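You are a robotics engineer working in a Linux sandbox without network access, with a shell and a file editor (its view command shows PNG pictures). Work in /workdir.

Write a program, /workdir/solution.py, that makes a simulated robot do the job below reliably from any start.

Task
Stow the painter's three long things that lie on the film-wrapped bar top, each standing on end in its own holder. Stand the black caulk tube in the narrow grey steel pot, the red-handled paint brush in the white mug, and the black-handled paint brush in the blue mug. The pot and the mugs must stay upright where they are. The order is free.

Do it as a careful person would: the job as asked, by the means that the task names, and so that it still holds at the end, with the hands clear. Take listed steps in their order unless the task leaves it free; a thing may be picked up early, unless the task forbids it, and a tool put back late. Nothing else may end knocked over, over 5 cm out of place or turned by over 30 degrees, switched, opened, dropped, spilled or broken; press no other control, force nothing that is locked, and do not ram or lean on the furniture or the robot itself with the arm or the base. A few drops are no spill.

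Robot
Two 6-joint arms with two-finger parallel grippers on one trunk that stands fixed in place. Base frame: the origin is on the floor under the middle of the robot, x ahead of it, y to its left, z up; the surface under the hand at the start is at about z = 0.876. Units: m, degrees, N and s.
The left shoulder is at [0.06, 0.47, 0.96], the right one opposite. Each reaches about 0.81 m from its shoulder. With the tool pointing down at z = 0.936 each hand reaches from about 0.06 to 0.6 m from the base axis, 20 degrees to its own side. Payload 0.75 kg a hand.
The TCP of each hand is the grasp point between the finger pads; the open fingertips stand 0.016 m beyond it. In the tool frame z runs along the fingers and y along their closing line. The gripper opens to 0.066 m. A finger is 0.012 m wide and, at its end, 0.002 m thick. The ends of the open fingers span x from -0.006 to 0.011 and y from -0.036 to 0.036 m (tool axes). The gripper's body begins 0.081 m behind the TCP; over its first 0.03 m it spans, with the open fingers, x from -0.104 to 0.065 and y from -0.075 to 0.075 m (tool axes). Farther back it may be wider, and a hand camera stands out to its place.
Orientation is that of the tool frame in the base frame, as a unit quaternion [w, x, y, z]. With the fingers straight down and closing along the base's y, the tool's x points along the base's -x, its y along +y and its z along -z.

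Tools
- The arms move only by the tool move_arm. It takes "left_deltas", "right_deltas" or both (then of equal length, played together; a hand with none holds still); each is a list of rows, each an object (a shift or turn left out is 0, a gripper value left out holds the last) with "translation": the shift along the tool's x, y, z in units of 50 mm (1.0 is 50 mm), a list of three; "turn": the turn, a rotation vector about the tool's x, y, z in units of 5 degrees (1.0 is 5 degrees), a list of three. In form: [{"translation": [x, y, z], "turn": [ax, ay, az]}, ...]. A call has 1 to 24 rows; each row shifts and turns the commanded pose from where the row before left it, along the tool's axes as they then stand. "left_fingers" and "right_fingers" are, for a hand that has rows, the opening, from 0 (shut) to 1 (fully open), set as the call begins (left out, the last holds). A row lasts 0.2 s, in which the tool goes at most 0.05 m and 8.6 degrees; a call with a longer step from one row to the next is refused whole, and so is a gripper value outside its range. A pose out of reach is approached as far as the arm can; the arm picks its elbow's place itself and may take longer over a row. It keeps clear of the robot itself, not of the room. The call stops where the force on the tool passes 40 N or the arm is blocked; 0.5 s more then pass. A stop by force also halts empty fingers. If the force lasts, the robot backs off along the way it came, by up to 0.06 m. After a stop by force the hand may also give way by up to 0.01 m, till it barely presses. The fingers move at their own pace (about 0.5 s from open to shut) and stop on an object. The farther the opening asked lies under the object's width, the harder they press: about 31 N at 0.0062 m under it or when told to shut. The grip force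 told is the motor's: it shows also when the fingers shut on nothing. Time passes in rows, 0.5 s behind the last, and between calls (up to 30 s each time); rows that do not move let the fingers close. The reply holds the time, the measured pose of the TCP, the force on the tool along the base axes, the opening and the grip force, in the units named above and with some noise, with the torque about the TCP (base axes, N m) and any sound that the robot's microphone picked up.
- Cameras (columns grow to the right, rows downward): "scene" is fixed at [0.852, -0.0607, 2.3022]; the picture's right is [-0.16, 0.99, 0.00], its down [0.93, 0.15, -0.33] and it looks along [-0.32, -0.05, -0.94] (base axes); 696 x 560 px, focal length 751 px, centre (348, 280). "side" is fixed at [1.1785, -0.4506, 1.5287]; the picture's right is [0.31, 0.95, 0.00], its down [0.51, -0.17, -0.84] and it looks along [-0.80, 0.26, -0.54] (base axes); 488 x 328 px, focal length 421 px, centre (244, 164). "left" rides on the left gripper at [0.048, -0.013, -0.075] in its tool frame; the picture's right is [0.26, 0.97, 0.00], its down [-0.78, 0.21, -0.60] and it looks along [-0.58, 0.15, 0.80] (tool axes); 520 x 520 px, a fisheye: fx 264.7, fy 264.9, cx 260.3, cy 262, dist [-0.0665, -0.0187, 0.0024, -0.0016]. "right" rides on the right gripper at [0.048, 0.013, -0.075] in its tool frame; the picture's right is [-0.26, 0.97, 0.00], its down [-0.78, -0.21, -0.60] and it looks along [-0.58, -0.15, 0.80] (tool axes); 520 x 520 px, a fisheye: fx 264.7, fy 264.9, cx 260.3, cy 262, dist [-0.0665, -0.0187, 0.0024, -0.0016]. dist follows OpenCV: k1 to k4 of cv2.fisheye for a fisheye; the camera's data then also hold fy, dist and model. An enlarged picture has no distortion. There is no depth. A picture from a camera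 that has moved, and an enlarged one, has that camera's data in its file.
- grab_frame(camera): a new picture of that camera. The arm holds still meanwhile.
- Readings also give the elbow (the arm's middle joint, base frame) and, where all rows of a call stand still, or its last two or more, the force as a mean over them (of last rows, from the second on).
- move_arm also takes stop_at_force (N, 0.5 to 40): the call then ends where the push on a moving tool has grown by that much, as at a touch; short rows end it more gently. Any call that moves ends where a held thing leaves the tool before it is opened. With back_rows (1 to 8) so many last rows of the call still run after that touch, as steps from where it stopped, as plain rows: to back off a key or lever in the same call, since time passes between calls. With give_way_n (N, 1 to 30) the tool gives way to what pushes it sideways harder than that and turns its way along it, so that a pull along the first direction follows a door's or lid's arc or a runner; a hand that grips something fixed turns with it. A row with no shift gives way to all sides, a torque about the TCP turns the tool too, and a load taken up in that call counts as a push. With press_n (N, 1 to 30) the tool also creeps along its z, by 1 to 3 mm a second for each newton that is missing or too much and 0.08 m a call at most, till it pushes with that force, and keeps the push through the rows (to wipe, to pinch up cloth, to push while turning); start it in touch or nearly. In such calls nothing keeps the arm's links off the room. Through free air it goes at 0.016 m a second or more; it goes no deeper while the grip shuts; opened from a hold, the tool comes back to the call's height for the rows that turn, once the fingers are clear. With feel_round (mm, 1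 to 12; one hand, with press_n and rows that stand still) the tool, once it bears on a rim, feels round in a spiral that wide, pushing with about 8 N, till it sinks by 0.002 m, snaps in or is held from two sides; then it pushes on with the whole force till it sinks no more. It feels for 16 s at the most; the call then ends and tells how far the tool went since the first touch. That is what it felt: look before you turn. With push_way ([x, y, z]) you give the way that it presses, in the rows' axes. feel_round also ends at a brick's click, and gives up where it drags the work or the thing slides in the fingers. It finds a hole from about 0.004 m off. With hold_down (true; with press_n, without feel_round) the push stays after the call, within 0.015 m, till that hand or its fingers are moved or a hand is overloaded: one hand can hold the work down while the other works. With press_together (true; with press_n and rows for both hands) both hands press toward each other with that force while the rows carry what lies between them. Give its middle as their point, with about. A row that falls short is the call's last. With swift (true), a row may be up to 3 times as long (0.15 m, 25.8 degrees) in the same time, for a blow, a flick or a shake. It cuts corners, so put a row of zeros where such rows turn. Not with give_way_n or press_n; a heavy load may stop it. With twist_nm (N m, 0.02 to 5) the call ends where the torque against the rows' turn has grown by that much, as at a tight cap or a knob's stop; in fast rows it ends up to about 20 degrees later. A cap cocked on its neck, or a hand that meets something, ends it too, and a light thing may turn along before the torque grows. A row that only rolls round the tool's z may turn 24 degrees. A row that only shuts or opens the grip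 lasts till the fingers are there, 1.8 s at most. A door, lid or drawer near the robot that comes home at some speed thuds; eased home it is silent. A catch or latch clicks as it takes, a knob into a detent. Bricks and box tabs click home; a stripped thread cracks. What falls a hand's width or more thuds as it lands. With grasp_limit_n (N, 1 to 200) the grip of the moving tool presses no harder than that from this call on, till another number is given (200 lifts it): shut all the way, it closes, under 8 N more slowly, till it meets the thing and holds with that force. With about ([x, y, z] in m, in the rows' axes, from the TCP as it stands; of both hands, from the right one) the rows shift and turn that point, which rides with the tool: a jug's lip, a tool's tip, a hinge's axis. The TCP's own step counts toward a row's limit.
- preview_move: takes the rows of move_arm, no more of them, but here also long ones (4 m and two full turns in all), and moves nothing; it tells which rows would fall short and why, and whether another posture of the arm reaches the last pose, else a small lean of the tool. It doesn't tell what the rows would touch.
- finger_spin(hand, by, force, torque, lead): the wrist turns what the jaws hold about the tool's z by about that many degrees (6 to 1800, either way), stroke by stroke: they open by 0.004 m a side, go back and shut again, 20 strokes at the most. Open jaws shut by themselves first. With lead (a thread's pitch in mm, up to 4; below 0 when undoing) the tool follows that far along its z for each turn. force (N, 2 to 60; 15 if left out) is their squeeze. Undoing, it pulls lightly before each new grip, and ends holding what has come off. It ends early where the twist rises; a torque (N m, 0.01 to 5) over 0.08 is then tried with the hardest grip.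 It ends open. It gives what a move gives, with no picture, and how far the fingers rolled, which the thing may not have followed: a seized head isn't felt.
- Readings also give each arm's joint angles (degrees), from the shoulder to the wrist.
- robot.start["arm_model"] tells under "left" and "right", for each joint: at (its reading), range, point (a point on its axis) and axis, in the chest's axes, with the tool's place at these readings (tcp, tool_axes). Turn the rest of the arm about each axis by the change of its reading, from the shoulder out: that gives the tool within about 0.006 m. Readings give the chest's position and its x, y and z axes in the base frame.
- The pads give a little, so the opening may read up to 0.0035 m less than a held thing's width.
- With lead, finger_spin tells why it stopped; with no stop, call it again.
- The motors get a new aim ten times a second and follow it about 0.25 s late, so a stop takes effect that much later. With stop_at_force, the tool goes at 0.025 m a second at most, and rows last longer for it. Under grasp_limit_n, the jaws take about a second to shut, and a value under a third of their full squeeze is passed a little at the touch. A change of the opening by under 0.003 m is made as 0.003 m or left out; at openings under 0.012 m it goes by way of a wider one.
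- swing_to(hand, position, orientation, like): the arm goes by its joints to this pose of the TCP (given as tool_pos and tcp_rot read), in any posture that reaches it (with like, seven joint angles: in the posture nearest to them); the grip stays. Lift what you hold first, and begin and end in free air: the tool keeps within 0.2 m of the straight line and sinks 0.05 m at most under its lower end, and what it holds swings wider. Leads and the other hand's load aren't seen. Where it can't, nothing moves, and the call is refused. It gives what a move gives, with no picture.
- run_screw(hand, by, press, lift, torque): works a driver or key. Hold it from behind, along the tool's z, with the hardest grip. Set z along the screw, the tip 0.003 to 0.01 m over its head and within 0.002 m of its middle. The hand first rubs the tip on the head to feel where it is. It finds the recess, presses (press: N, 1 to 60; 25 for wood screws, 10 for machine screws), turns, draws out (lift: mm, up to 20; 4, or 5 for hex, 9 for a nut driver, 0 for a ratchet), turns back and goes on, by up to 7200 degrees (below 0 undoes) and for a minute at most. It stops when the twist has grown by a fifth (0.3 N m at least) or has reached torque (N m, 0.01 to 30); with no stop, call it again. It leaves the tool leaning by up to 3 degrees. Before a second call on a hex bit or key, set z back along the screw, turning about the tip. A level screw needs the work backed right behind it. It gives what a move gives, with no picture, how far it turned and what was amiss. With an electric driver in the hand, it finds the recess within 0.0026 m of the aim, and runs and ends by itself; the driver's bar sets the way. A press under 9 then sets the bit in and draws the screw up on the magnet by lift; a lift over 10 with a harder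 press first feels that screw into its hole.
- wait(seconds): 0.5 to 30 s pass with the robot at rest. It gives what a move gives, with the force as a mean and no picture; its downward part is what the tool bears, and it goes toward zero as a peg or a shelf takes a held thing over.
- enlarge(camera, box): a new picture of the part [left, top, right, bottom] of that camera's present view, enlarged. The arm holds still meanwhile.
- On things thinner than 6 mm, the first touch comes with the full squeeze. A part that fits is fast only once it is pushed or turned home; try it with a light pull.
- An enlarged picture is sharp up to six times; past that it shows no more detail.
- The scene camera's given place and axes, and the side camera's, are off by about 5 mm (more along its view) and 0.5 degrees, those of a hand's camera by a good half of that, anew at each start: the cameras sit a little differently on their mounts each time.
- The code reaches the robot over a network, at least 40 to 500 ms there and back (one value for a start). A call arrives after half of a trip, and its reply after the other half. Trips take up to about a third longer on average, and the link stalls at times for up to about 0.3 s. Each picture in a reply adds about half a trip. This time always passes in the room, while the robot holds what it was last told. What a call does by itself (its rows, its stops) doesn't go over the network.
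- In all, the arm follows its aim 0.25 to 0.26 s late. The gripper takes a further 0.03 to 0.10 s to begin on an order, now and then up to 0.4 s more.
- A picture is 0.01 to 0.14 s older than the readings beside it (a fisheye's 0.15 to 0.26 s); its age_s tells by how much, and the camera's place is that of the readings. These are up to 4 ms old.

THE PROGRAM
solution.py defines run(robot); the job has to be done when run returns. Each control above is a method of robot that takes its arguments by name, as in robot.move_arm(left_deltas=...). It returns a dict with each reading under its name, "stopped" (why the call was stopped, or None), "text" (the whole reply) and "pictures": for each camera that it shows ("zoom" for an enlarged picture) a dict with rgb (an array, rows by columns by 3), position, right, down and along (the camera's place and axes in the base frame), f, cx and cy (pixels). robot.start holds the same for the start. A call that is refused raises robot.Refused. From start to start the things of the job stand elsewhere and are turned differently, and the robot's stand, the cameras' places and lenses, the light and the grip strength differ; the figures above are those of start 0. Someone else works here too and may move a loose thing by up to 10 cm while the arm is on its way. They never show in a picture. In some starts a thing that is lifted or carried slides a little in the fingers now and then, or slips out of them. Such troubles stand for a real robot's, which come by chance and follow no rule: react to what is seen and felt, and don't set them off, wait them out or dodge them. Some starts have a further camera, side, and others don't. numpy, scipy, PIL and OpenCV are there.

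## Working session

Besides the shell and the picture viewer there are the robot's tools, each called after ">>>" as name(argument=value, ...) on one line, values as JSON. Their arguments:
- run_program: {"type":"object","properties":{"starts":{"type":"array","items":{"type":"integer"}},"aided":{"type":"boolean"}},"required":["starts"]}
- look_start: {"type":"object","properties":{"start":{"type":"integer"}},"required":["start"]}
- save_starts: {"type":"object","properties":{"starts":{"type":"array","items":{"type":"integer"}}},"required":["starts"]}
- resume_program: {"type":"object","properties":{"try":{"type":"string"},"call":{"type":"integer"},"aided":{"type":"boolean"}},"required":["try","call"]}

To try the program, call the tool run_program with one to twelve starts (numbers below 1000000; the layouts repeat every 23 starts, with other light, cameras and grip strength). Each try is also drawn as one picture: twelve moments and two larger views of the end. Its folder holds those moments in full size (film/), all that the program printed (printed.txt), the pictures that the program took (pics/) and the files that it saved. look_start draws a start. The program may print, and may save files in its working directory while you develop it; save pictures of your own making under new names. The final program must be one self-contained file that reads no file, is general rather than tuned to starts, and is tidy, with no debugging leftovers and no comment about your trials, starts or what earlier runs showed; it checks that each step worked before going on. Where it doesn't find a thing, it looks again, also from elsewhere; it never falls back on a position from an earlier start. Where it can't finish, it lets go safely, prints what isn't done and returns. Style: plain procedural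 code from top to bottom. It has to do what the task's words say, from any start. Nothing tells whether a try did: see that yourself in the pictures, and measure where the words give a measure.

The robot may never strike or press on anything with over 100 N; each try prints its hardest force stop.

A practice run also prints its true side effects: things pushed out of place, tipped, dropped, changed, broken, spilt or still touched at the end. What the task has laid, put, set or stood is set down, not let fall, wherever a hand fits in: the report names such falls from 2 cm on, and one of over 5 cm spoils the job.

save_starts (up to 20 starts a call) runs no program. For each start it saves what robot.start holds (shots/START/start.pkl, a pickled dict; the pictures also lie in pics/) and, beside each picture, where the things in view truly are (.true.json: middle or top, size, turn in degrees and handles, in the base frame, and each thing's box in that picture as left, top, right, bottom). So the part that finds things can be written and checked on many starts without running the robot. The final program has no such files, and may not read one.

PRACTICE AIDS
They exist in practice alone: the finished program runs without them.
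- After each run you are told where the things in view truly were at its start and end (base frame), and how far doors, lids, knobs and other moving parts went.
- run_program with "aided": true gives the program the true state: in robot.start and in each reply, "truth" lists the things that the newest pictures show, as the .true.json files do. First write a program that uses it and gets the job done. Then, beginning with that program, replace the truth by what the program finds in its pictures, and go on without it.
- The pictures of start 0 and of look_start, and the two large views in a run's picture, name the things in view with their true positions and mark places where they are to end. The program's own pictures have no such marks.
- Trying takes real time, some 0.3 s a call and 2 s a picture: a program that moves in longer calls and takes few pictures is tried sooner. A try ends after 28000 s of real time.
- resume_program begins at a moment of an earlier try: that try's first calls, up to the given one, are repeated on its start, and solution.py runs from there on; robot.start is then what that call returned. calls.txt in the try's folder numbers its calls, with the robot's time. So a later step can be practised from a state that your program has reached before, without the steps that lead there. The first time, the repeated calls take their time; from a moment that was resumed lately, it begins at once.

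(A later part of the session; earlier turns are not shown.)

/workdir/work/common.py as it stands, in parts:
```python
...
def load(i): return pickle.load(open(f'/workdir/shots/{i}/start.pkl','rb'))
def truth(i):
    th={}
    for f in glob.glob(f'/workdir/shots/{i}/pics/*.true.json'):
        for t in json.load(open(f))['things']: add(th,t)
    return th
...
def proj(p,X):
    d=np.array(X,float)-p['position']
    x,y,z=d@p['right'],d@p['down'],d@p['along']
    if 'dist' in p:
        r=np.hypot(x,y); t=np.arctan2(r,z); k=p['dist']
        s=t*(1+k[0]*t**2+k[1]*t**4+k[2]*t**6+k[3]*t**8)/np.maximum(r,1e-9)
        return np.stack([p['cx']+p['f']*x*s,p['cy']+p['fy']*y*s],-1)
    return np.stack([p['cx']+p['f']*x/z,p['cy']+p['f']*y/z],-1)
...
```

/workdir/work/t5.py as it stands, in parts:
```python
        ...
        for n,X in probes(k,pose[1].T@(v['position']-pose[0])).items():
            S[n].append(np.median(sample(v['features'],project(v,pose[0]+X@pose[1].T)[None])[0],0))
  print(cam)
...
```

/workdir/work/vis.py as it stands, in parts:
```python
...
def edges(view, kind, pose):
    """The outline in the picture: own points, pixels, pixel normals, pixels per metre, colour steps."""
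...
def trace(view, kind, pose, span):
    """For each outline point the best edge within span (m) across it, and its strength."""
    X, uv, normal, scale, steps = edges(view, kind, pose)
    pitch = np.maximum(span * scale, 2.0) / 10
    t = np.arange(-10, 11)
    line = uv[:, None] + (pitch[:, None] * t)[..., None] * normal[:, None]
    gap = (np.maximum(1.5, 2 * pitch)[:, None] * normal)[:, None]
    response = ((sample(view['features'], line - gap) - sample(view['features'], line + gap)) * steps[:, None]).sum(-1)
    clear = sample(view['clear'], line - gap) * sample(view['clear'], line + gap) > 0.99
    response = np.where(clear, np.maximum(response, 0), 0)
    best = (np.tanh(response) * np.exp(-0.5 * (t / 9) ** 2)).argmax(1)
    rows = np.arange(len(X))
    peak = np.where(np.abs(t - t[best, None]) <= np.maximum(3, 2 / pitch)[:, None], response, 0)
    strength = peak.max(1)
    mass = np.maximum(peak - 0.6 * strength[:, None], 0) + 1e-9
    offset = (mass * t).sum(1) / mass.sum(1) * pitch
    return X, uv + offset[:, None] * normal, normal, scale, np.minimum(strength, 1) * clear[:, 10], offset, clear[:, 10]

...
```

View /workdir/work/a.png

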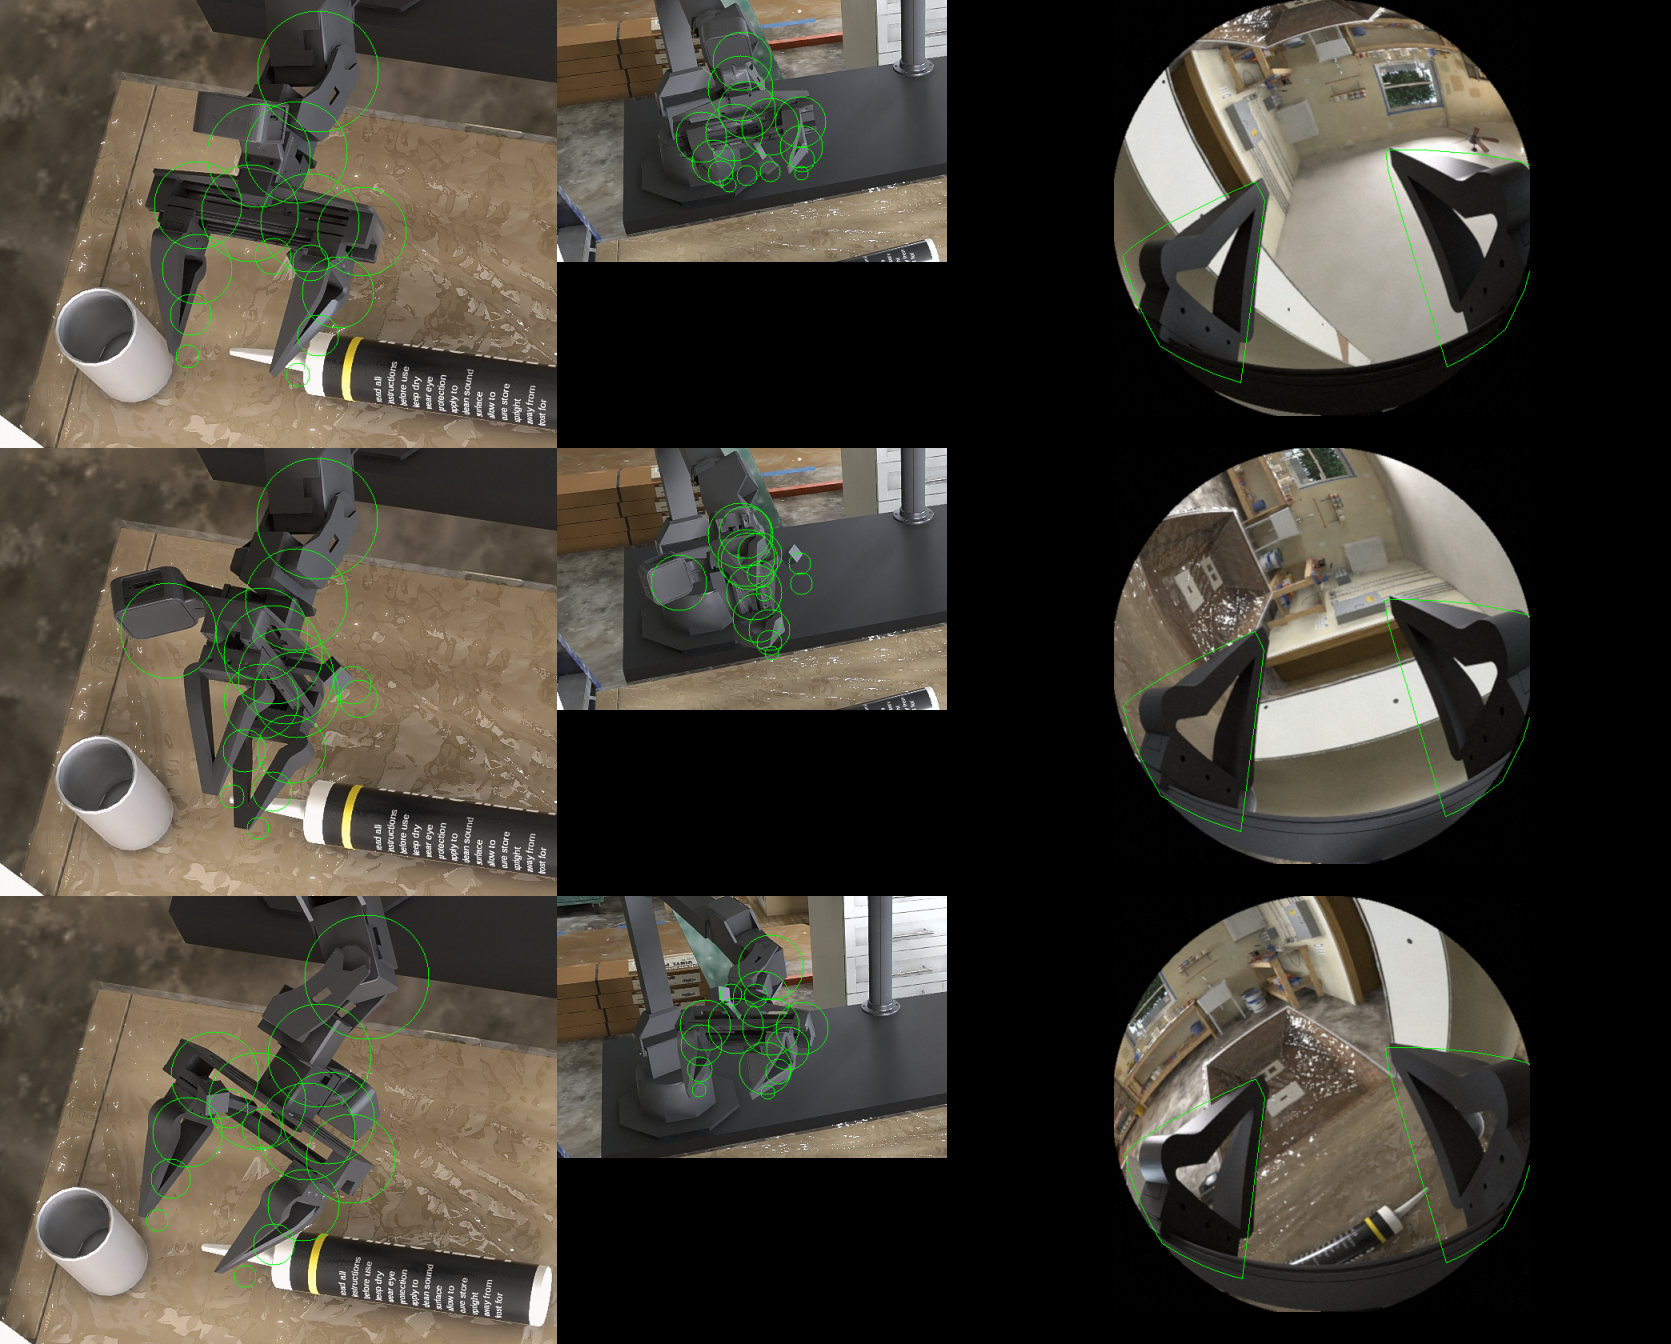

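```bash
cd /workdir/work; cat > main.py <<'E'
"""Stand the caulk tube and the two paint brushes on end in their holders.

The scene camera finds things and holders. A thing is gripped across its middle with the hand's
camera on the side of its upper end, so that, once it is upright, that camera looks down along
it into the holder. Gripping and inserting are steered by that camera.

Poses are 4 x 4 matrices. A thing's own frame has its origin at the end it will stand on, z along
its length, y across its width and x through its thickness. Lengths are in metres.
"""
import itertools

import cv2
import numpy as np
from scipy.spatial.transform import Rotation

EX, EY, EZ = np.eye(3)
inv = np.linalg.inv

# ---------------------------------------------------------------- the job

TOP = 0.876
HOME = {'tube': 'pot', 'black': 'blue', 'red': 'white'}
NAME = {'tube': 'caulk tube', 'black': 'black-handled brush', 'red': 'red-handled brush',
        'pot': 'steel pot', 'blue': 'blue mug', 'white': 'white mug'}
LENGTH = {'tube': 0.280, 'black': 0.222, 'red': 0.222, 'pot': 0.100, 'blue': 0.095, 'white': 0.095, 'broom': 0.45}
RADIUS = {'tube': 0.0235, 'black': 0.019, 'red': 0.019, 'pot': 0.030, 'blue': 0.039, 'white': 0.039, 'broom': 0.014}
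BORE = {'pot': 0.0273, 'blue': 0.0355, 'white': 0.0355}
FLOOR = {'pot': 0.004, 'blue': 0.007, 'white': 0.007}
# Height of a lying thing's axis, where along it the fingers go, and how far beyond the TCP it then lies.
LEVEL = {'tube': TOP + 0.027, 'black': TOP + 0.016, 'red': TOP + 0.016}
GRIP_AT = {'tube': 0.130, 'black': 0.149, 'red': 0.149}
GRIP_DEPTH = {'tube': -0.002, 'black': 0.009, 'red': 0.009}
# The point on its axis by which a thing is placed: grip point, rim, or lower end of the broom's grip.
KEY = {**GRIP_AT, **{holder: LENGTH[holder] for holder in BORE}, 'broom': 0.12}
# A brush handle's corners: place along it, half width, half thickness.
HANDLE = np.array([[0, 0.0065, 0.005], [0.061, 0.0115, 0.0065], [0.109, 0.0083, 0.0065], [0.135, 0.018, 0.007]])

# ---------------------------------------------------------------- the robot

SIDE = {'left': -1, 'right': 1}
UPPER_ARM, FOREARM, WRIST, ELBOW_OFFSET = 0.3059, 0.300, 0.1997, np.radians(11.31)
# Joint ranges used; the wrist stays bent one way, clear of its singular straight posture.
LOW = np.radians([-100, -50, 18, -173, 14, -173])
HIGH = np.radians([100, 69, 165, 173, 125, 173])
# Balls (x, y, z, radius in the tool frame) that cover half of the open hand.
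HALF_HAND = np.array([[0.002, 0.036, 0.008, 0.008], [0.004, 0.042, -0.02, 0.014], [0.008, 0.047, -0.052, 0.024],
                      [0, 0.055, -0.093, 0.03], [0, 0.02, -0.093, 0.033], [0.053, 0.013, -0.083, 0.013]])
HAND = np.vstack([HALF_HAND, HALF_HAND * [1, -1, 1, 1],
                  [[-0.078, 0, -0.107, 0.034], [0, 0, -0.14, 0.035], [0, 0, -0.2, 0.042]]])
# Corners of a finger (y from its pad) and of the rail, which hide part of the hand camera's view.
FINGER = np.array([[-0.004, 0, 0.017], [0.008, 0, 0.017], [0.008, 0.004, 0.017], [-0.016, 0, -0.075],
                   [0.024, 0, -0.055], [0.032, 0.015, -0.05], [0.032, 0.025, -0.055], [-0.016, 0.03, -0.075]])
RAIL = np.array(list(itertools.product((-0.03, 0.01), (-0.08, 0.08), (-0.066, -0.085))))


class Setback(Exception):
    """A step did not work out."""


# ---------------------------------------------------------------- poses

def unit(v):
    return v / np.maximum(np.linalg.norm(v, axis=-1, keepdims=True), 1e-12)


def frame(axes=np.eye(3), origin=(0, 0, 0)):
    T = np.eye(4)
    T[:3, :3], T[:3, 3] = axes, origin
    return T


def shift(vector):
    return frame(origin=vector)


def turn(vector, about=np.zeros(3)):
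    R = Rotation.from_rotvec(vector).as_matrix()
    return frame(R, about - R @ about)


def place(T, points):
    return points @ T[:3, :3].T + T[:3, 3]


def turn_between(a, b):
    """The rotation vector that takes direction a to direction b."""
    axis = np.cross(a, b)
    return unit(axis) * np.arctan2(np.linalg.norm(axis), a @ b)


def key_point(kind, pose):
    return place(pose, KEY[kind] * EZ)


def posed(kind, point, axis, face=EZ):
    """The pose with the key point at point, z along axis and x toward face."""
    y = unit(np.cross(axis, face))
    return frame(np.stack([np.cross(y, axis), y, axis], -1), point - KEY[kind] * axis)


def heading(angle):
    return np.array([np.cos(angle), np.sin(angle), 0])


# ---------------------------------------------------------------- seeing

# The colour step expected across an edge, as weights on (brightness, redness, blueness).
DARK, PALE, GREY, RED = (-1.6, -1.0, 1.8), (1.0, -1.0, 2.6), (0, -2.0, 4.5), (0, 2.2, 0)
BRIGHTER, DARKER, YELLOWER, LESS_YELLOW = (2.2, 0, 0), (-2.2, 0, 0), (0.6, 0, -1.2), (-0.6, 0, 1.2)
# Lowest and highest (brightness, redness, blueness) of a colour, and the stretches of each thing that have it.
COLOUR = {'dark': ((0, -1, -0.25), (0.85, 0.2, 0.3)), 'pale': ((0.75, -1, -0.19), (2, 0.15, 0.2)),
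          'red': ((0, 0.3, -2), (2, 2, 0)), 'yellow': ((0.5, -1, -2), (2, 0.35, -0.36)),
          'brown': ((0.5, 0, -0.6), (1.7, 0.35, -0.2)), 'blue': ((0, -2, 0.17), (2, 0.1, 3))}
STRETCHES = {'tube': ((0.02, 0.17, 'dark'), (0.177, 0.181, 'yellow'), (0.2, 0.21, 'pale')),
             'black': ((0.02, 0.12, 'dark'), (0.14, 0.16, 'pale'), (0.175, 0.215, 'brown')),
             'red': ((0.02, 0.12, 'red'), (0.14, 0.16, 'pale'), (0.175, 0.215, 'brown')),
             'broom': ((0.01, 0.11, 'dark'), (0.13, 0.25, 'yellow'))}


def project(view, points):
    d = points - view['position']
    x, y, z = d @ view['right'], d @ view['down'], d @ view['along']
    if 'dist' in view:
        r = np.maximum(np.hypot(x, y), 1e-9)
        angle = np.minimum(np.arctan2(r, z), 1.4)
        scale = angle * np.polyval(np.append(view['dist'][::-1], 1), angle ** 2) / r
    else:
        scale = 1 / np.maximum(z, 0.005)
    return np.stack([view['cx'] - 0.5 + view['f'] * x * scale,
                     view['cy'] - 0.5 + view.get('fy', view['f']) * y * scale], -1)


def sample(image, pixels):
    pixels = pixels.astype(np.float32)
    return cv2.remap(image, pixels[..., 0], pixels[..., 1], cv2.INTER_LINEAR)


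def prepare(picture):
    """Add colour features (brightness relative to the wood) and a map of the usable pixels."""
    rgb = cv2.GaussianBlur(picture['rgb'].astype(np.float32), (0, 0), 0.7)
    light = rgb.mean(-1)
    red = (rgb[..., 0] - rgb[..., 1]) / (light + 15)
    blue = (rgb[..., 2] - (rgb[..., 0] + rgb[..., 1]) / 2) / (light + 15)
    wood = (blue < -0.15) & (blue > -0.5)
    level = np.median(light[wood]) if wood.mean() > 0.02 else 120
    clear = np.ones(light.shape, np.float32)
    if 'dist' in picture:
        v, u = np.indices(light.shape)
        clear[np.hypot(u - picture['cx'], v - picture['cy']) > 0.48 * len(light)] = 0
    features = np.dstack([np.minimum(light / level, 1.8), red, blue]).astype(np.float32)
    return dict(picture, features=features, clear=clear)


def hiding(view, corners, margin=2):
    """The view without the part that a convex body with these corners covers."""
    t = np.linspace(0, 1, 5)[:, None, None, None]
    points = (corners[:, None] * t + corners[None] * (1 - t)).reshape(-1, 3)
    hull = cv2.convexHull(np.clip(project(view, points), -9000, 9000).astype(np.int32))
    clear = view['clear'].copy()
    cv2.fillConvexPoly(clear, hull, 0)
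    cv2.polylines(clear, [hull], True, 0, 2 * margin)
    return dict(view, clear=clear)


def hiding_thing(view, kind, pose):
    """The view without the part that this thing covers."""
    if kind in ('red', 'black'):
        parts = [(0, 0.125, 0.007, 0.012), (0.125, LENGTH[kind], 0.008, 0.019)]
    else:
        parts = [(0, 0.212 if kind == 'tube' else LENGTH[kind], RADIUS[kind], RADIUS[kind])]
    ring = np.array([heading(a) for a in np.radians(np.arange(0, 360, 22.5))])
    for z0, z1, half_x, half_y in parts:
        corners = np.vstack([ring * [half_x, half_y, 0] + z * EZ for z in (z0, z1)])
        view = hiding(view, place(pose, corners))
    return view


def straight(a, b, outward, step, count):
    t = (np.arange(count)[:, None] + 0.5) / count
    return [(np.array(a) * (1 - t) + np.array(b) * t, unit(np.subtract(b, a)), outward, step)]


def flanks(eye, z0, z1, r0, r1, step, count):
    """The two outlines of a cone about the z axis."""
    half = np.arccos(min((r0 + r1) / 2 / max(np.hypot(*eye[:2]), 1e-6), 1))
    sides = [heading(np.arctan2(eye[1], eye[0]) + a) for a in (-half, half)]
    return [straight(r0 * n + z0 * EZ, r1 * n + z1 * EZ, n, step, count)[0] for n in sides]


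def arc(eye, z, r, near, outward, step, count):
    """The near or far part of a circle about the z axis; outward is (radial, axial)."""
    half = np.arccos(min(r / max(np.hypot(*eye[:2]), 1e-6), 1))
    spread = np.linspace(-0.85, 0.85, count)
    angles = np.arctan2(eye[1], eye[0]) + (spread * half if near else np.pi + spread * (np.pi - half))
    n = np.array([heading(a) for a in angles])
    return [(r * n + z * EZ, np.cross(EZ, n), outward[0] * n + outward[1] * EZ, step)]


def outline(kind, eye):
    """A thing's edges seen from eye, in its own frame: points, tangents, outward ways, colour steps."""
    r, length = RADIUS[kind], LENGTH[kind]
    if kind in BORE:
        wall = PALE if kind == 'white' else GREY
        parts = arc(eye, length, r, False, (1, 1), wall, 16) + arc(eye, 0.002, r, True, (1, -1), wall, 8)
        parts += flanks(eye, 0.01, length, r, r, wall, 6) + arc(eye, length, BORE[kind], True, (-1, 0), BRIGHTER, 16)
        if kind == 'pot':
            parts += arc(eye, length, BORE[kind], False, (-1, 0), BRIGHTER, 12)
    elif kind == 'tube':
        parts = flanks(eye, 0.01, 0.172, r, r, DARK, 14) + flanks(eye, 0.225, 0.277, 0.0068, 0.0032, PALE, 3)
        parts += arc(eye, 0, r, eye[2] > 0, (1, -1), PALE, 7)
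        for z, step in ((0.0065, BRIGHTER), (0.175, LESS_YELLOW), (0.1825, YELLOWER), (0.197, DARKER)):
            parts += arc(eye, z, r, True, (0, 1), step, 7)
    elif kind == 'broom':
        parts = flanks(eye, 0.005, 0.115, r, r, DARK, 10) + flanks(eye, 0.125, 0.3, 0.012, 0.012, YELLOWER, 12)
        parts += arc(eye, 0, r, eye[2] > 0, (1, -1), DARK, 5) + arc(eye, 0.12, r, True, (0, 1), LESS_YELLOW, 5)
    else:
        handle, face, parts = RED if kind == 'red' else DARK, np.sign(eye[0]), []
        for side in (-1, 1):
            x = -face if side * eye[1] > 0.015 else face
            corners = [(x * (thick - 0.001), side * wide, z) for z, wide, thick in HANDLE]
            for a, b, count in zip(corners, corners[1:], (6, 5, 3)):
                parts += straight(a, b, side * EY, handle, count)
            parts += straight((x * 0.007, side * 0.0187, 0.138), (x * 0.007, side * 0.0187, 0.164), side * EY, PALE, 5)
        x = -face if eye[2] < 0 else face
        parts += straight((x * 0.004, -0.005, 0), (x * 0.004, 0.005, 0), -EZ, handle, 3)
        parts += straight((face * 0.008, -0.016, 0.166), (face * 0.008, 0.016, 0.166), EZ, GREY, 5)
        parts += straight((face * 0.0075, -0.015, 0.135), (face * 0.0075, 0.015, 0.135), EZ,
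                          RED if kind == 'red' else DARKER, 5)
    return [np.vstack([np.broadcast_to(part[i], part[0].shape) for part in parts]) for i in range(4)]


def drawn(view, kind, pose, mapping):
    """The outline through a mapping to a plane: own points, mapped points, their normals, colour steps."""
    points, tangents, outward, steps = outline(kind, place(inv(pose), view['position']))
    at, ahead, aside = (mapping(place(pose, points + 1e-4 * d)) for d in (0, tangents, outward))
    normals = unit((ahead - at)[:, ::-1] * [1, -1])
    return points, at, normals * np.sign(((aside - at) * normals).sum(-1, keepdims=True)), steps


def trace(view, kind, pose, span):
    """For each usable outline point, the best edge in the picture within span across it."""
    points, at, normals, steps = drawn(view, kind, pose, lambda X: project(view, X))
    scale = view['f'] / np.linalg.norm(place(pose, points) - view['position'], axis=-1)
    pitch = np.maximum(span * scale, 2.0) / 10
    t = np.arange(-10, 11)
    line = at[:, None] + (pitch[:, None] * t)[..., None] * normals[:, None]
    gap = (np.maximum(1.5, 2 * pitch)[:, None] * normals)[:, None]
    contrast = ((sample(view['features'], line - gap) - sample(view['features'], line + gap)) * steps[:, None]).sum(-1)
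    usable = sample(view['clear'], line - gap) * sample(view['clear'], line + gap) > 0.99
    contrast = np.maximum(contrast, 0) * usable
    best = (np.tanh(contrast) * np.exp(-0.5 * (t / 9) ** 2)).argmax(1)
    peak = contrast * (np.abs(t - t[best, None]) <= np.maximum(3, 2 / pitch)[:, None])
    mass = np.maximum(peak - 0.6 * peak.max(1, keepdims=True), 0) + 1e-9
    offset = (mass * t).sum(1) / mass.sum(1) * pitch
    return {'points': points, 'found': at + offset[:, None] * normals, 'normals': normals, 'scale': scale,
            'offset': offset, 'usable': usable[:, 10], 'strength': np.minimum(peak.max(1), 1) * usable[:, 10]}


def colour_share(view, points, colour):
    """The share of the visible points that have this colour, or None if none is visible."""
    pixels = project(view, points)[None]
    values = sample(view['features'], pixels)[sample(view['clear'], pixels) > 0.99]
    low, high = COLOUR[colour]
    return ((values > low) & (values < high)).all(-1).mean() if len(values) else None


def likeness(view, kind, pose):
    """From 0 to 1: how well the picture's edges and colours agree with this thing at this pose."""
    edge = trace(view, kind, pose, 0.002)
    hits = edge['strength'] * np.exp(-0.5 * (edge['offset'] / np.hypot(1.2, 0.0008 * edge['scale'])) ** 2)
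    score = hits.sum() / max(edge['usable'].sum(), 0.4 * len(hits))
    if kind in BORE:
        shell = np.array([r * heading(a) + z * EZ for r, z in ((0.039, 0.03), (0.039, 0.07), (0.055, 0.08))
                          for a in np.radians(np.arange(0, 360, 6))])
        bluish = (colour_share(view, place(pose, shell), 'blue') or 0) > 0.015
        return score * (1 if bluish == (kind == 'blue') or kind == 'pot' else 0.6)
    eye = place(inv(pose), view['position'])
    face = np.sign(eye[0]) * 0.007 * EX if kind in ('red', 'black') else RADIUS[kind] * unit(eye * [1, 1, 0])
    for z0, z1, colour in STRETCHES[kind]:
        points = np.array([face + z * EZ + aside * np.cross(EZ, unit(face))
                           for z in np.linspace(z0, z1, 8) for aside in (-0.004, 0, 0.004)])
        share = colour_share(view, place(pose, points), colour)
        score *= 0.85 if share is None else 0.5 + 0.5 * min(share / 0.7, 1)
    return score


def fit(view, kind, guess, freedom, spans=(0.012, 0.008, 0.005, 0.003, 0.002)):
    """Pull a pose onto the picture's edges. freedom: how far it may shift and turn along its own axes."""
    def moved(x):
        x = x * freedom
        return guess @ shift(x[:3]) @ turn(x[3:], KEY[kind] * EZ)

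    def misfit(x):
        return ((project(view, place(moved(x), edge['points'])) - edge['found']) * edge['normals']).sum(-1) / noise

    x = np.zeros(6)
    for span in spans:
        edge = trace(view, kind, moved(x), span)
        noise = np.hypot(1.0, span * edge['scale'] / 4)
        for _ in range(3):
            r = misfit(x)
            J = np.stack([(misfit(x + 1e-3 * e) - r) / 1e-3 for e in np.eye(6)], -1)
            weight = edge['strength'] ** 2 / (1 + r * r)
            x = x - np.linalg.solve(J.T * weight @ J + np.eye(6), J.T @ (weight * r) + x)
    return likeness(view, kind, moved(x)), moved(x)


def slide(view, kind, centre, half, poses, count, cell=0.004):
    """Slide the poses over a level window about centre. Returns the best places as (score, pose)."""
    n, pad, eye = np.ceil(np.array(half) / cell).astype(int), int(0.2 / cell), view['position']
    gx, gy = np.meshgrid(*[np.arange(-k - pad, k + pad + 1) * cell for k in n], indexing='ij')
    pixels = project(view, centre + np.stack([gx, gy, 0 * gx], -1))
    blur = 0.35 * cell * view['f'] / np.linalg.norm(centre - eye)
    plan = sample(cv2.GaussianBlur(view['features'], (0, 0), blur), pixels)
    plan[sample(view['clear'], pixels) < 0.99] = np.nan

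    def onto_plan(X):
        return (eye + (X - eye) * (centre[2] - eye[2]) / np.minimum(X[:, 2:] - eye[2], -0.01) - centre)[:, :2] / cell

    def window(at):
        i, j = np.clip(np.rint(at).astype(int) + pad, 0, 2 * pad)
        return plan[i:i + 2 * n[0] + 1, j:j + 2 * n[1] + 1]

    scores = []
    for pose in poses:
        _, at, normals, steps = drawn(view, kind, pose, onto_plan)
        contrast = np.array([(window(a - 0.9 * d) - window(a + 0.9 * d)) @ step
                             for a, d, step in zip(at, normals, steps.astype(np.float32))])
        seen = np.maximum(np.isfinite(contrast).sum(0), 0.6 * len(at))
        scores.append(np.nansum(np.clip(contrast, -0.5, 1), 0) / seen)
    scores, found = np.array(scores), []
    for _ in range(count):
        k, i, j = np.unravel_index(scores.argmax(), scores.shape)
        found.append((scores[k, i, j], shift([(i - n[0]) * cell, (j - n[1]) * cell, 0]) @ poses[k]))
        scores[:, max(i - 3, 0):i + 4, max(j - 3, 0):j + 4] = -1
    return found


def best_fit(view, kind, guesses, freedom):
    return max((fit(view, kind, guess, np.array(freedom)) for guess in guesses), key=lambda result: result[0])


def find_lying(view, kind, centre, half, angles, leeway):
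    """A lying thing within a window. leeway: how well its height is known."""
    poses = [posed(kind, centre, heading(a)) for a in angles]
    guesses = [pose for _, pose in slide(view, kind, centre, half, poses, 8)]
    return best_fit(view, kind, guesses, (leeway, 0.02, 0.02, 0.1, 0.08, 0.03))


def find_holder(view, kind, centres, half, leeway):
    """An upright holder whose rim lies within a window about one of the centres."""
    found = [hit for centre in centres
             for hit in slide(view, kind, centre, (half, half), [posed(kind, centre, EZ, EX)], 2, 0.003)]
    guesses = [pose for _, pose in sorted(found, key=lambda hit: -hit[0])[:5]]
    return best_fit(view, kind, guesses, (0.02, 0.02, leeway, 5 * leeway, 5 * leeway, 0))
E
cat > t7.py <<'E'
from common import load, truth, loadpic
from main import *
import sys,time
def truepose(th,k):
    t=th[k]
    if k in BORE: return shift([*t['top'][:2],t['top'][2]-FLOOR[k]])
    ti=np.radians(t['tilt']); y=np.radians(t['yaw'])
    if k=='tube':
        a=np.array([-np.cos(y)*np.sin(ti),-np.sin(y)*np.sin(ti),np.cos(ti)]); c=0.14
    else: a=heading(y); c=0.111
    return posed(k,np.array(t['centre'])+(KEY[k]-c)*a,a)
if __name__=='__main__':
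  cam=sys.argv[1]
  for i in range(int(sys.argv[2]),int(sys.argv[3])):
    th=truth(i); v=prepare(load(i)['pictures'][cam]); s=f'{i:2d} '; t=time.time()
    for k in ('blue','white','pot','tube','red','black'):
        def f(v):
            if k in BORE: return find_holder(v,k,[np.array([x,y,TOP+0.003+KEY[k]]) for x in np.arange(0.3,0.8,0.14) for y in np.arange(-0.63,0.64,0.14)],0.07,0.003)
            return find_lying(v,k,np.array([0.52,0,LEVEL[k]]),(0.28,0.68),np.radians(np.arange(0,360,4)),0.003)
        sc,pose=f(v)
        p0=truepose(th,k) if k in th else pose
        e=np.linalg.norm((key_point(k,pose)-key_point(k,p0))[:2])+np.linalg.norm(pose[:3,2]-p0[:3,2])*0.05
        v=hiding_thing(v,k,pose)
        s2,_=f(v)
        s+=f"{k} {sc:.2f} {e*1000:3.0f}{'!' if e>0.035 else ' '}({s2:.2f})| "
    print(s,round(time.time()-t,1),flush=True)
E
export OMP_NUM_THREADS=1; python3 t7.py scene 0 20 > o1.txt & python3 t7.py scene 20 40 > o2.txt; wait; cat o1.txt o2.txt
```

```text
 0 blue 0.77   5 (0.49)| white 0.89   4 (0.51)| pot 0.84   5 (0.38)| tube 0.79   4 (0.31)| red 0.92   5 (0.18)| black 0.67   4 (0.40)|  7.6
 1 blue 0.78  11 (0.41)| white 0.76   6 (0.38)| pot 0.72   9 (0.45)| tube 0.59  12 (0.25)| red 0.86   9 (0.12)| black 0.63  10 (0.39)|  8.0
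 2 blue 0.74   4 (0.44)| white 0.81   5 (0.39)| pot 0.80   5 (0.44)| tube 0.71   8 (0.27)| red 0.92   5 (0.16)| black 0.69   5 (0.45)|  8.4
 3 blue 0.73  16 (0.45)| white 0.79  16 (0.42)| pot 0.84  16 (0.32)| tube 0.72  14 (0.25)| red 0.90  19 (0.15)| black 0.71  19 (0.39)|  8.7
 4 blue 0.80  11 (0.43)| white 0.75   7 (0.39)| pot 0.67   5 (0.46)| tube 0.63   6 (0.25)| red 0.87  10 (0.12)| black 0.64  11 (0.35)|  8.5
 5 blue 0.79   5 (0.46)| white 0.82   5 (0.38)| pot 0.81   6 (0.42)| tube 0.67   8 (0.27)| red 0.92   6 (0.15)| black 0.67   5 (0.39)|  8.7
 6 blue 0.80  18 (0.42)| white 0.77   0 (0.40)| pot 0.73  15 (0.40)| tube 0.66  21 (0.29)| red 0.88  23 (0.25)| black 0.67  22 (0.33)|  9.0
 7 blue 0.79  10 (0.43)| white 0.79   0 (0.42)| pot 0.77   6 (0.39)| tube 0.69   9 (0.20)| red 0.90  11 (0.21)| black 0.67  11 (0.46)|  10.0
 8 blue 0.70   2 (0.40)| white 0.79   0 (0.39)| pot 0.76   6 (0.33)| tube 0.72  10 (0.26)| red 0.89   7 (0.15)| black 0.68   5 (0.45)|  10.3
 9 blue 0.78  11 (0.49)| white 0.84   8 (0.44)| pot 0.84  13 (0.38)| tube 0.70  13 (0.11)| red 0.89  15 (0.18)| black 0.72  10 (0.27)|  9.7
10 blue 0.78   9 (0.47)| white 0.81  10 (0.40)| pot 0.77   9 (0.34)| tube 0.76  11 (0.30)| red 0.90   9 (0.14)| black 0.72  11 (0.42)|  8.3
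11 blue 0.78   8 (0.45)| white 0.82   9 (0.36)| pot 0.77  11 (0.37)| tube 0.68  15 (0.25)| red 0.34  11 (0.15)| black 0.66  10 (0.37)|  7.6
12 blue 0.78  16 (0.44)| white 0.77  12 (0.38)| pot 0.74  12 (0.39)| tube 0.69  10 (0.28)| red 0.91  15 (0.13)| black 0.66  15 (0.33)|  7.5
13 blue 0.73   5 (0.46)| white 0.84   4 (0.39)| pot 0.81   0 (0.33)| tube 0.71   1 (0.36)| red 0.90  10 (0.14)| black 0.66   2 (0.36)|  7.3
14 blue 0.81  12 (0.43)| white 0.78   0 (0.39)| pot 0.75  10 (0.39)| tube 0.63   9 (0.27)| red 0.87  11 (0.14)| black 0.65  10 (0.40)|  6.8
15 blue 0.83   6 (0.48)| white 0.78   5 (0.48)| pot 0.82   5 (0.40)| tube 0.77   6 (0.25)| red 0.91   7 (0.15)| black 0.70   6 (0.27)|  6.8
16 blue 0.74   5 (0.42)| white 0.80  12 (0.49)| pot 0.74   5 (0.34)| tube 0.69  12 (0.26)| red 0.86  16 (0.15)| black 0.72  10 (0.41)|  7.2
17 blue 0.73  15 (0.46)| white 0.81  17 (0.39)| pot 0.79  17 (0.41)| tube 0.66  21 (0.23)| red 0.90  20 (0.14)| black 0.68  16 (0.32)|  7.6
18 blue 0.73  19 (0.41)| white 0.81  24 (0.45)| pot 0.77  23 (0.38)| tube 0.74  27 (0.41)| red 0.91  25 (0.15)| black 0.71  21 (0.41)|  8.0
19 blue 0.77  11 (0.39)| white 0.75   9 (0.31)| pot 0.60   8 (0.33)| tube 0.66  10 (0.27)| red 0.88  12 (0.26)| black 0.65  12 (0.43)|  7.9
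20 blue 0.81  20 (0.39)| white 0.72  19 (0.38)| pot 0.71  16 (0.35)| tube 0.59  14 (0.41)| red 0.68  19 (0.26)| black 0.41 499!(0.39)|  7.6
21 blue 0.73  27 (0.41)| white 0.70  27 (0.40)| pot 0.78  18 (0.45)| tube 0.69  21 (0.27)| red 0.90  27 (0.15)| black 0.71  26 (0.47)|  7.9
22 blue 0.70  14 (0.40)| white 0.71  12 (0.43)| pot 0.89   0 (0.43)| tube 0.76   9 (0.24)| red 0.91  17 (0.16)| black 0.72  14 (0.40)|  8.1
23 blue 0.77  12 (0.47)| white 0.80   0 (0.35)| pot 0.78   0 (0.38)| tube 0.62  17 (0.25)| red 0.89  13 (0.20)| black 0.65  12 (0.41)|  8.8
24 blue 0.75   6 (0.41)| white 0.76   0 (0.39)| pot 0.71   6 (0.39)| tube 0.68   8 (0.30)| red 0.90   5 (0.21)| black 0.70   4 (0.40)|  8.6
25 blue 0.78  13 (0.46)| white 0.83  12 (0.37)| pot 0.74  13 (0.39)| tube 0.70  15 (0.28)| red 0.90  17 (0.15)| black 0.68  16 (0.42)|  8.7
26 blue 0.53   6 (0.50)| white 0.85   8 (0.49)| pot 0.82  11 (0.43)| tube 0.76   8 (0.32)| red 0.93  11 (0.15)| black 0.68  10 (0.33)|  8.7
27 blue 0.76   1 (0.51)| white 0.89   5 (0.44)| pot 0.83   5 (0.34)| tube 0.74   8 (0.27)| red 0.92   8 (0.16)| black 0.69   5 (0.41)|  10.4
28 blue 0.79  13 (0.46)| white 0.79  14 (0.43)| pot 0.79  12 (0.40)| tube 0.64  15 (0.20)| red 0.89  15 (0.14)| black 0.65  14 (0.42)|  10.5
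29 blue 0.74   6 (0.46)| white 0.82   0 (0.41)| pot 0.87   9 (0.36)| tube 0.74  11 (0.27)| red 0.90  10 (0.15)| black 0.70  10 (0.38)|  9.7
30 blue 0.81   7 (0.41)| white 0.76   2 (0.37)| pot 0.74   9 (0.40)| tube 0.62   6 (0.25)| red 0.56   5 (0.13)| black 0.40 407!(0.38)|  8.1
31 blue 0.83   3 (0.49)| white 0.81   0 (0.57)| pot 0.86   4 (0.36)| tube 0.68   6 (0.17)| red 0.88   5 (0.14)| black 0.62   4 (0.24)|  7.4
32 blue 0.77  25 (0.45)| white 0.77  28 (0.38)| pot 0.84  16 (0.43)| tube 0.69  24 (0.27)| red 0.89  26 (0.16)| black 0.73  25 (0.24)|  7.3
33 blue 0.80   8 (0.39)| white 0.75   5 (0.35)| pot 0.73   4 (0.37)| tube 0.64   5 (0.19)| red 0.90   6 (0.15)| black 0.68   6 (0.40)|  7.2
34 blue 0.81  10 (0.39)| white 0.77  11 (0.40)| pot 0.72  14 (0.32)| tube 0.62  18 (0.29)| red 0.32  12 (0.14)| black 0.61  11 (0.34)|  7.5
35 blue 0.76   6 (0.52)| white 0.87   5 (0.56)| pot 0.85  11 (0.47)| tube 0.71  14 (0.17)| red 0.89   8 (0.15)| black 0.64   8 (0.19)|  7.4
36 blue 0.74   6 (0.47)| white 0.80  10 (0.49)| pot 0.85  12 (0.35)| tube 0.69  15 (0.21)| red 0.90  11 (0.15)| black 0.70   8 (0.37)|  7.2
37 blue 0.78   9 (0.46)| white 0.80   8 (0.38)| pot 0.81  12 (0.42)| tube 0.63  17 (0.25)| red 0.92   8 (0.16)| black 0.68   9 (0.27)|  7.1
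38 blue 0.81  10 (0.47)| white 0.78   7 (0.41)| pot 0.69  10 (0.45)| tube 0.71   7 (0.19)| red 0.91  13 (0.19)| black 0.71  10 (0.36)|  7.6
39 blue 0.77   7 (0.46)| white 0.78  11 (0.41)| pot 0.82   8 (0.33)| tube 0.72  12 (0.29)| red 0.68  16 (0.14)| black 0.71   9 (0.37)|  7.4
```

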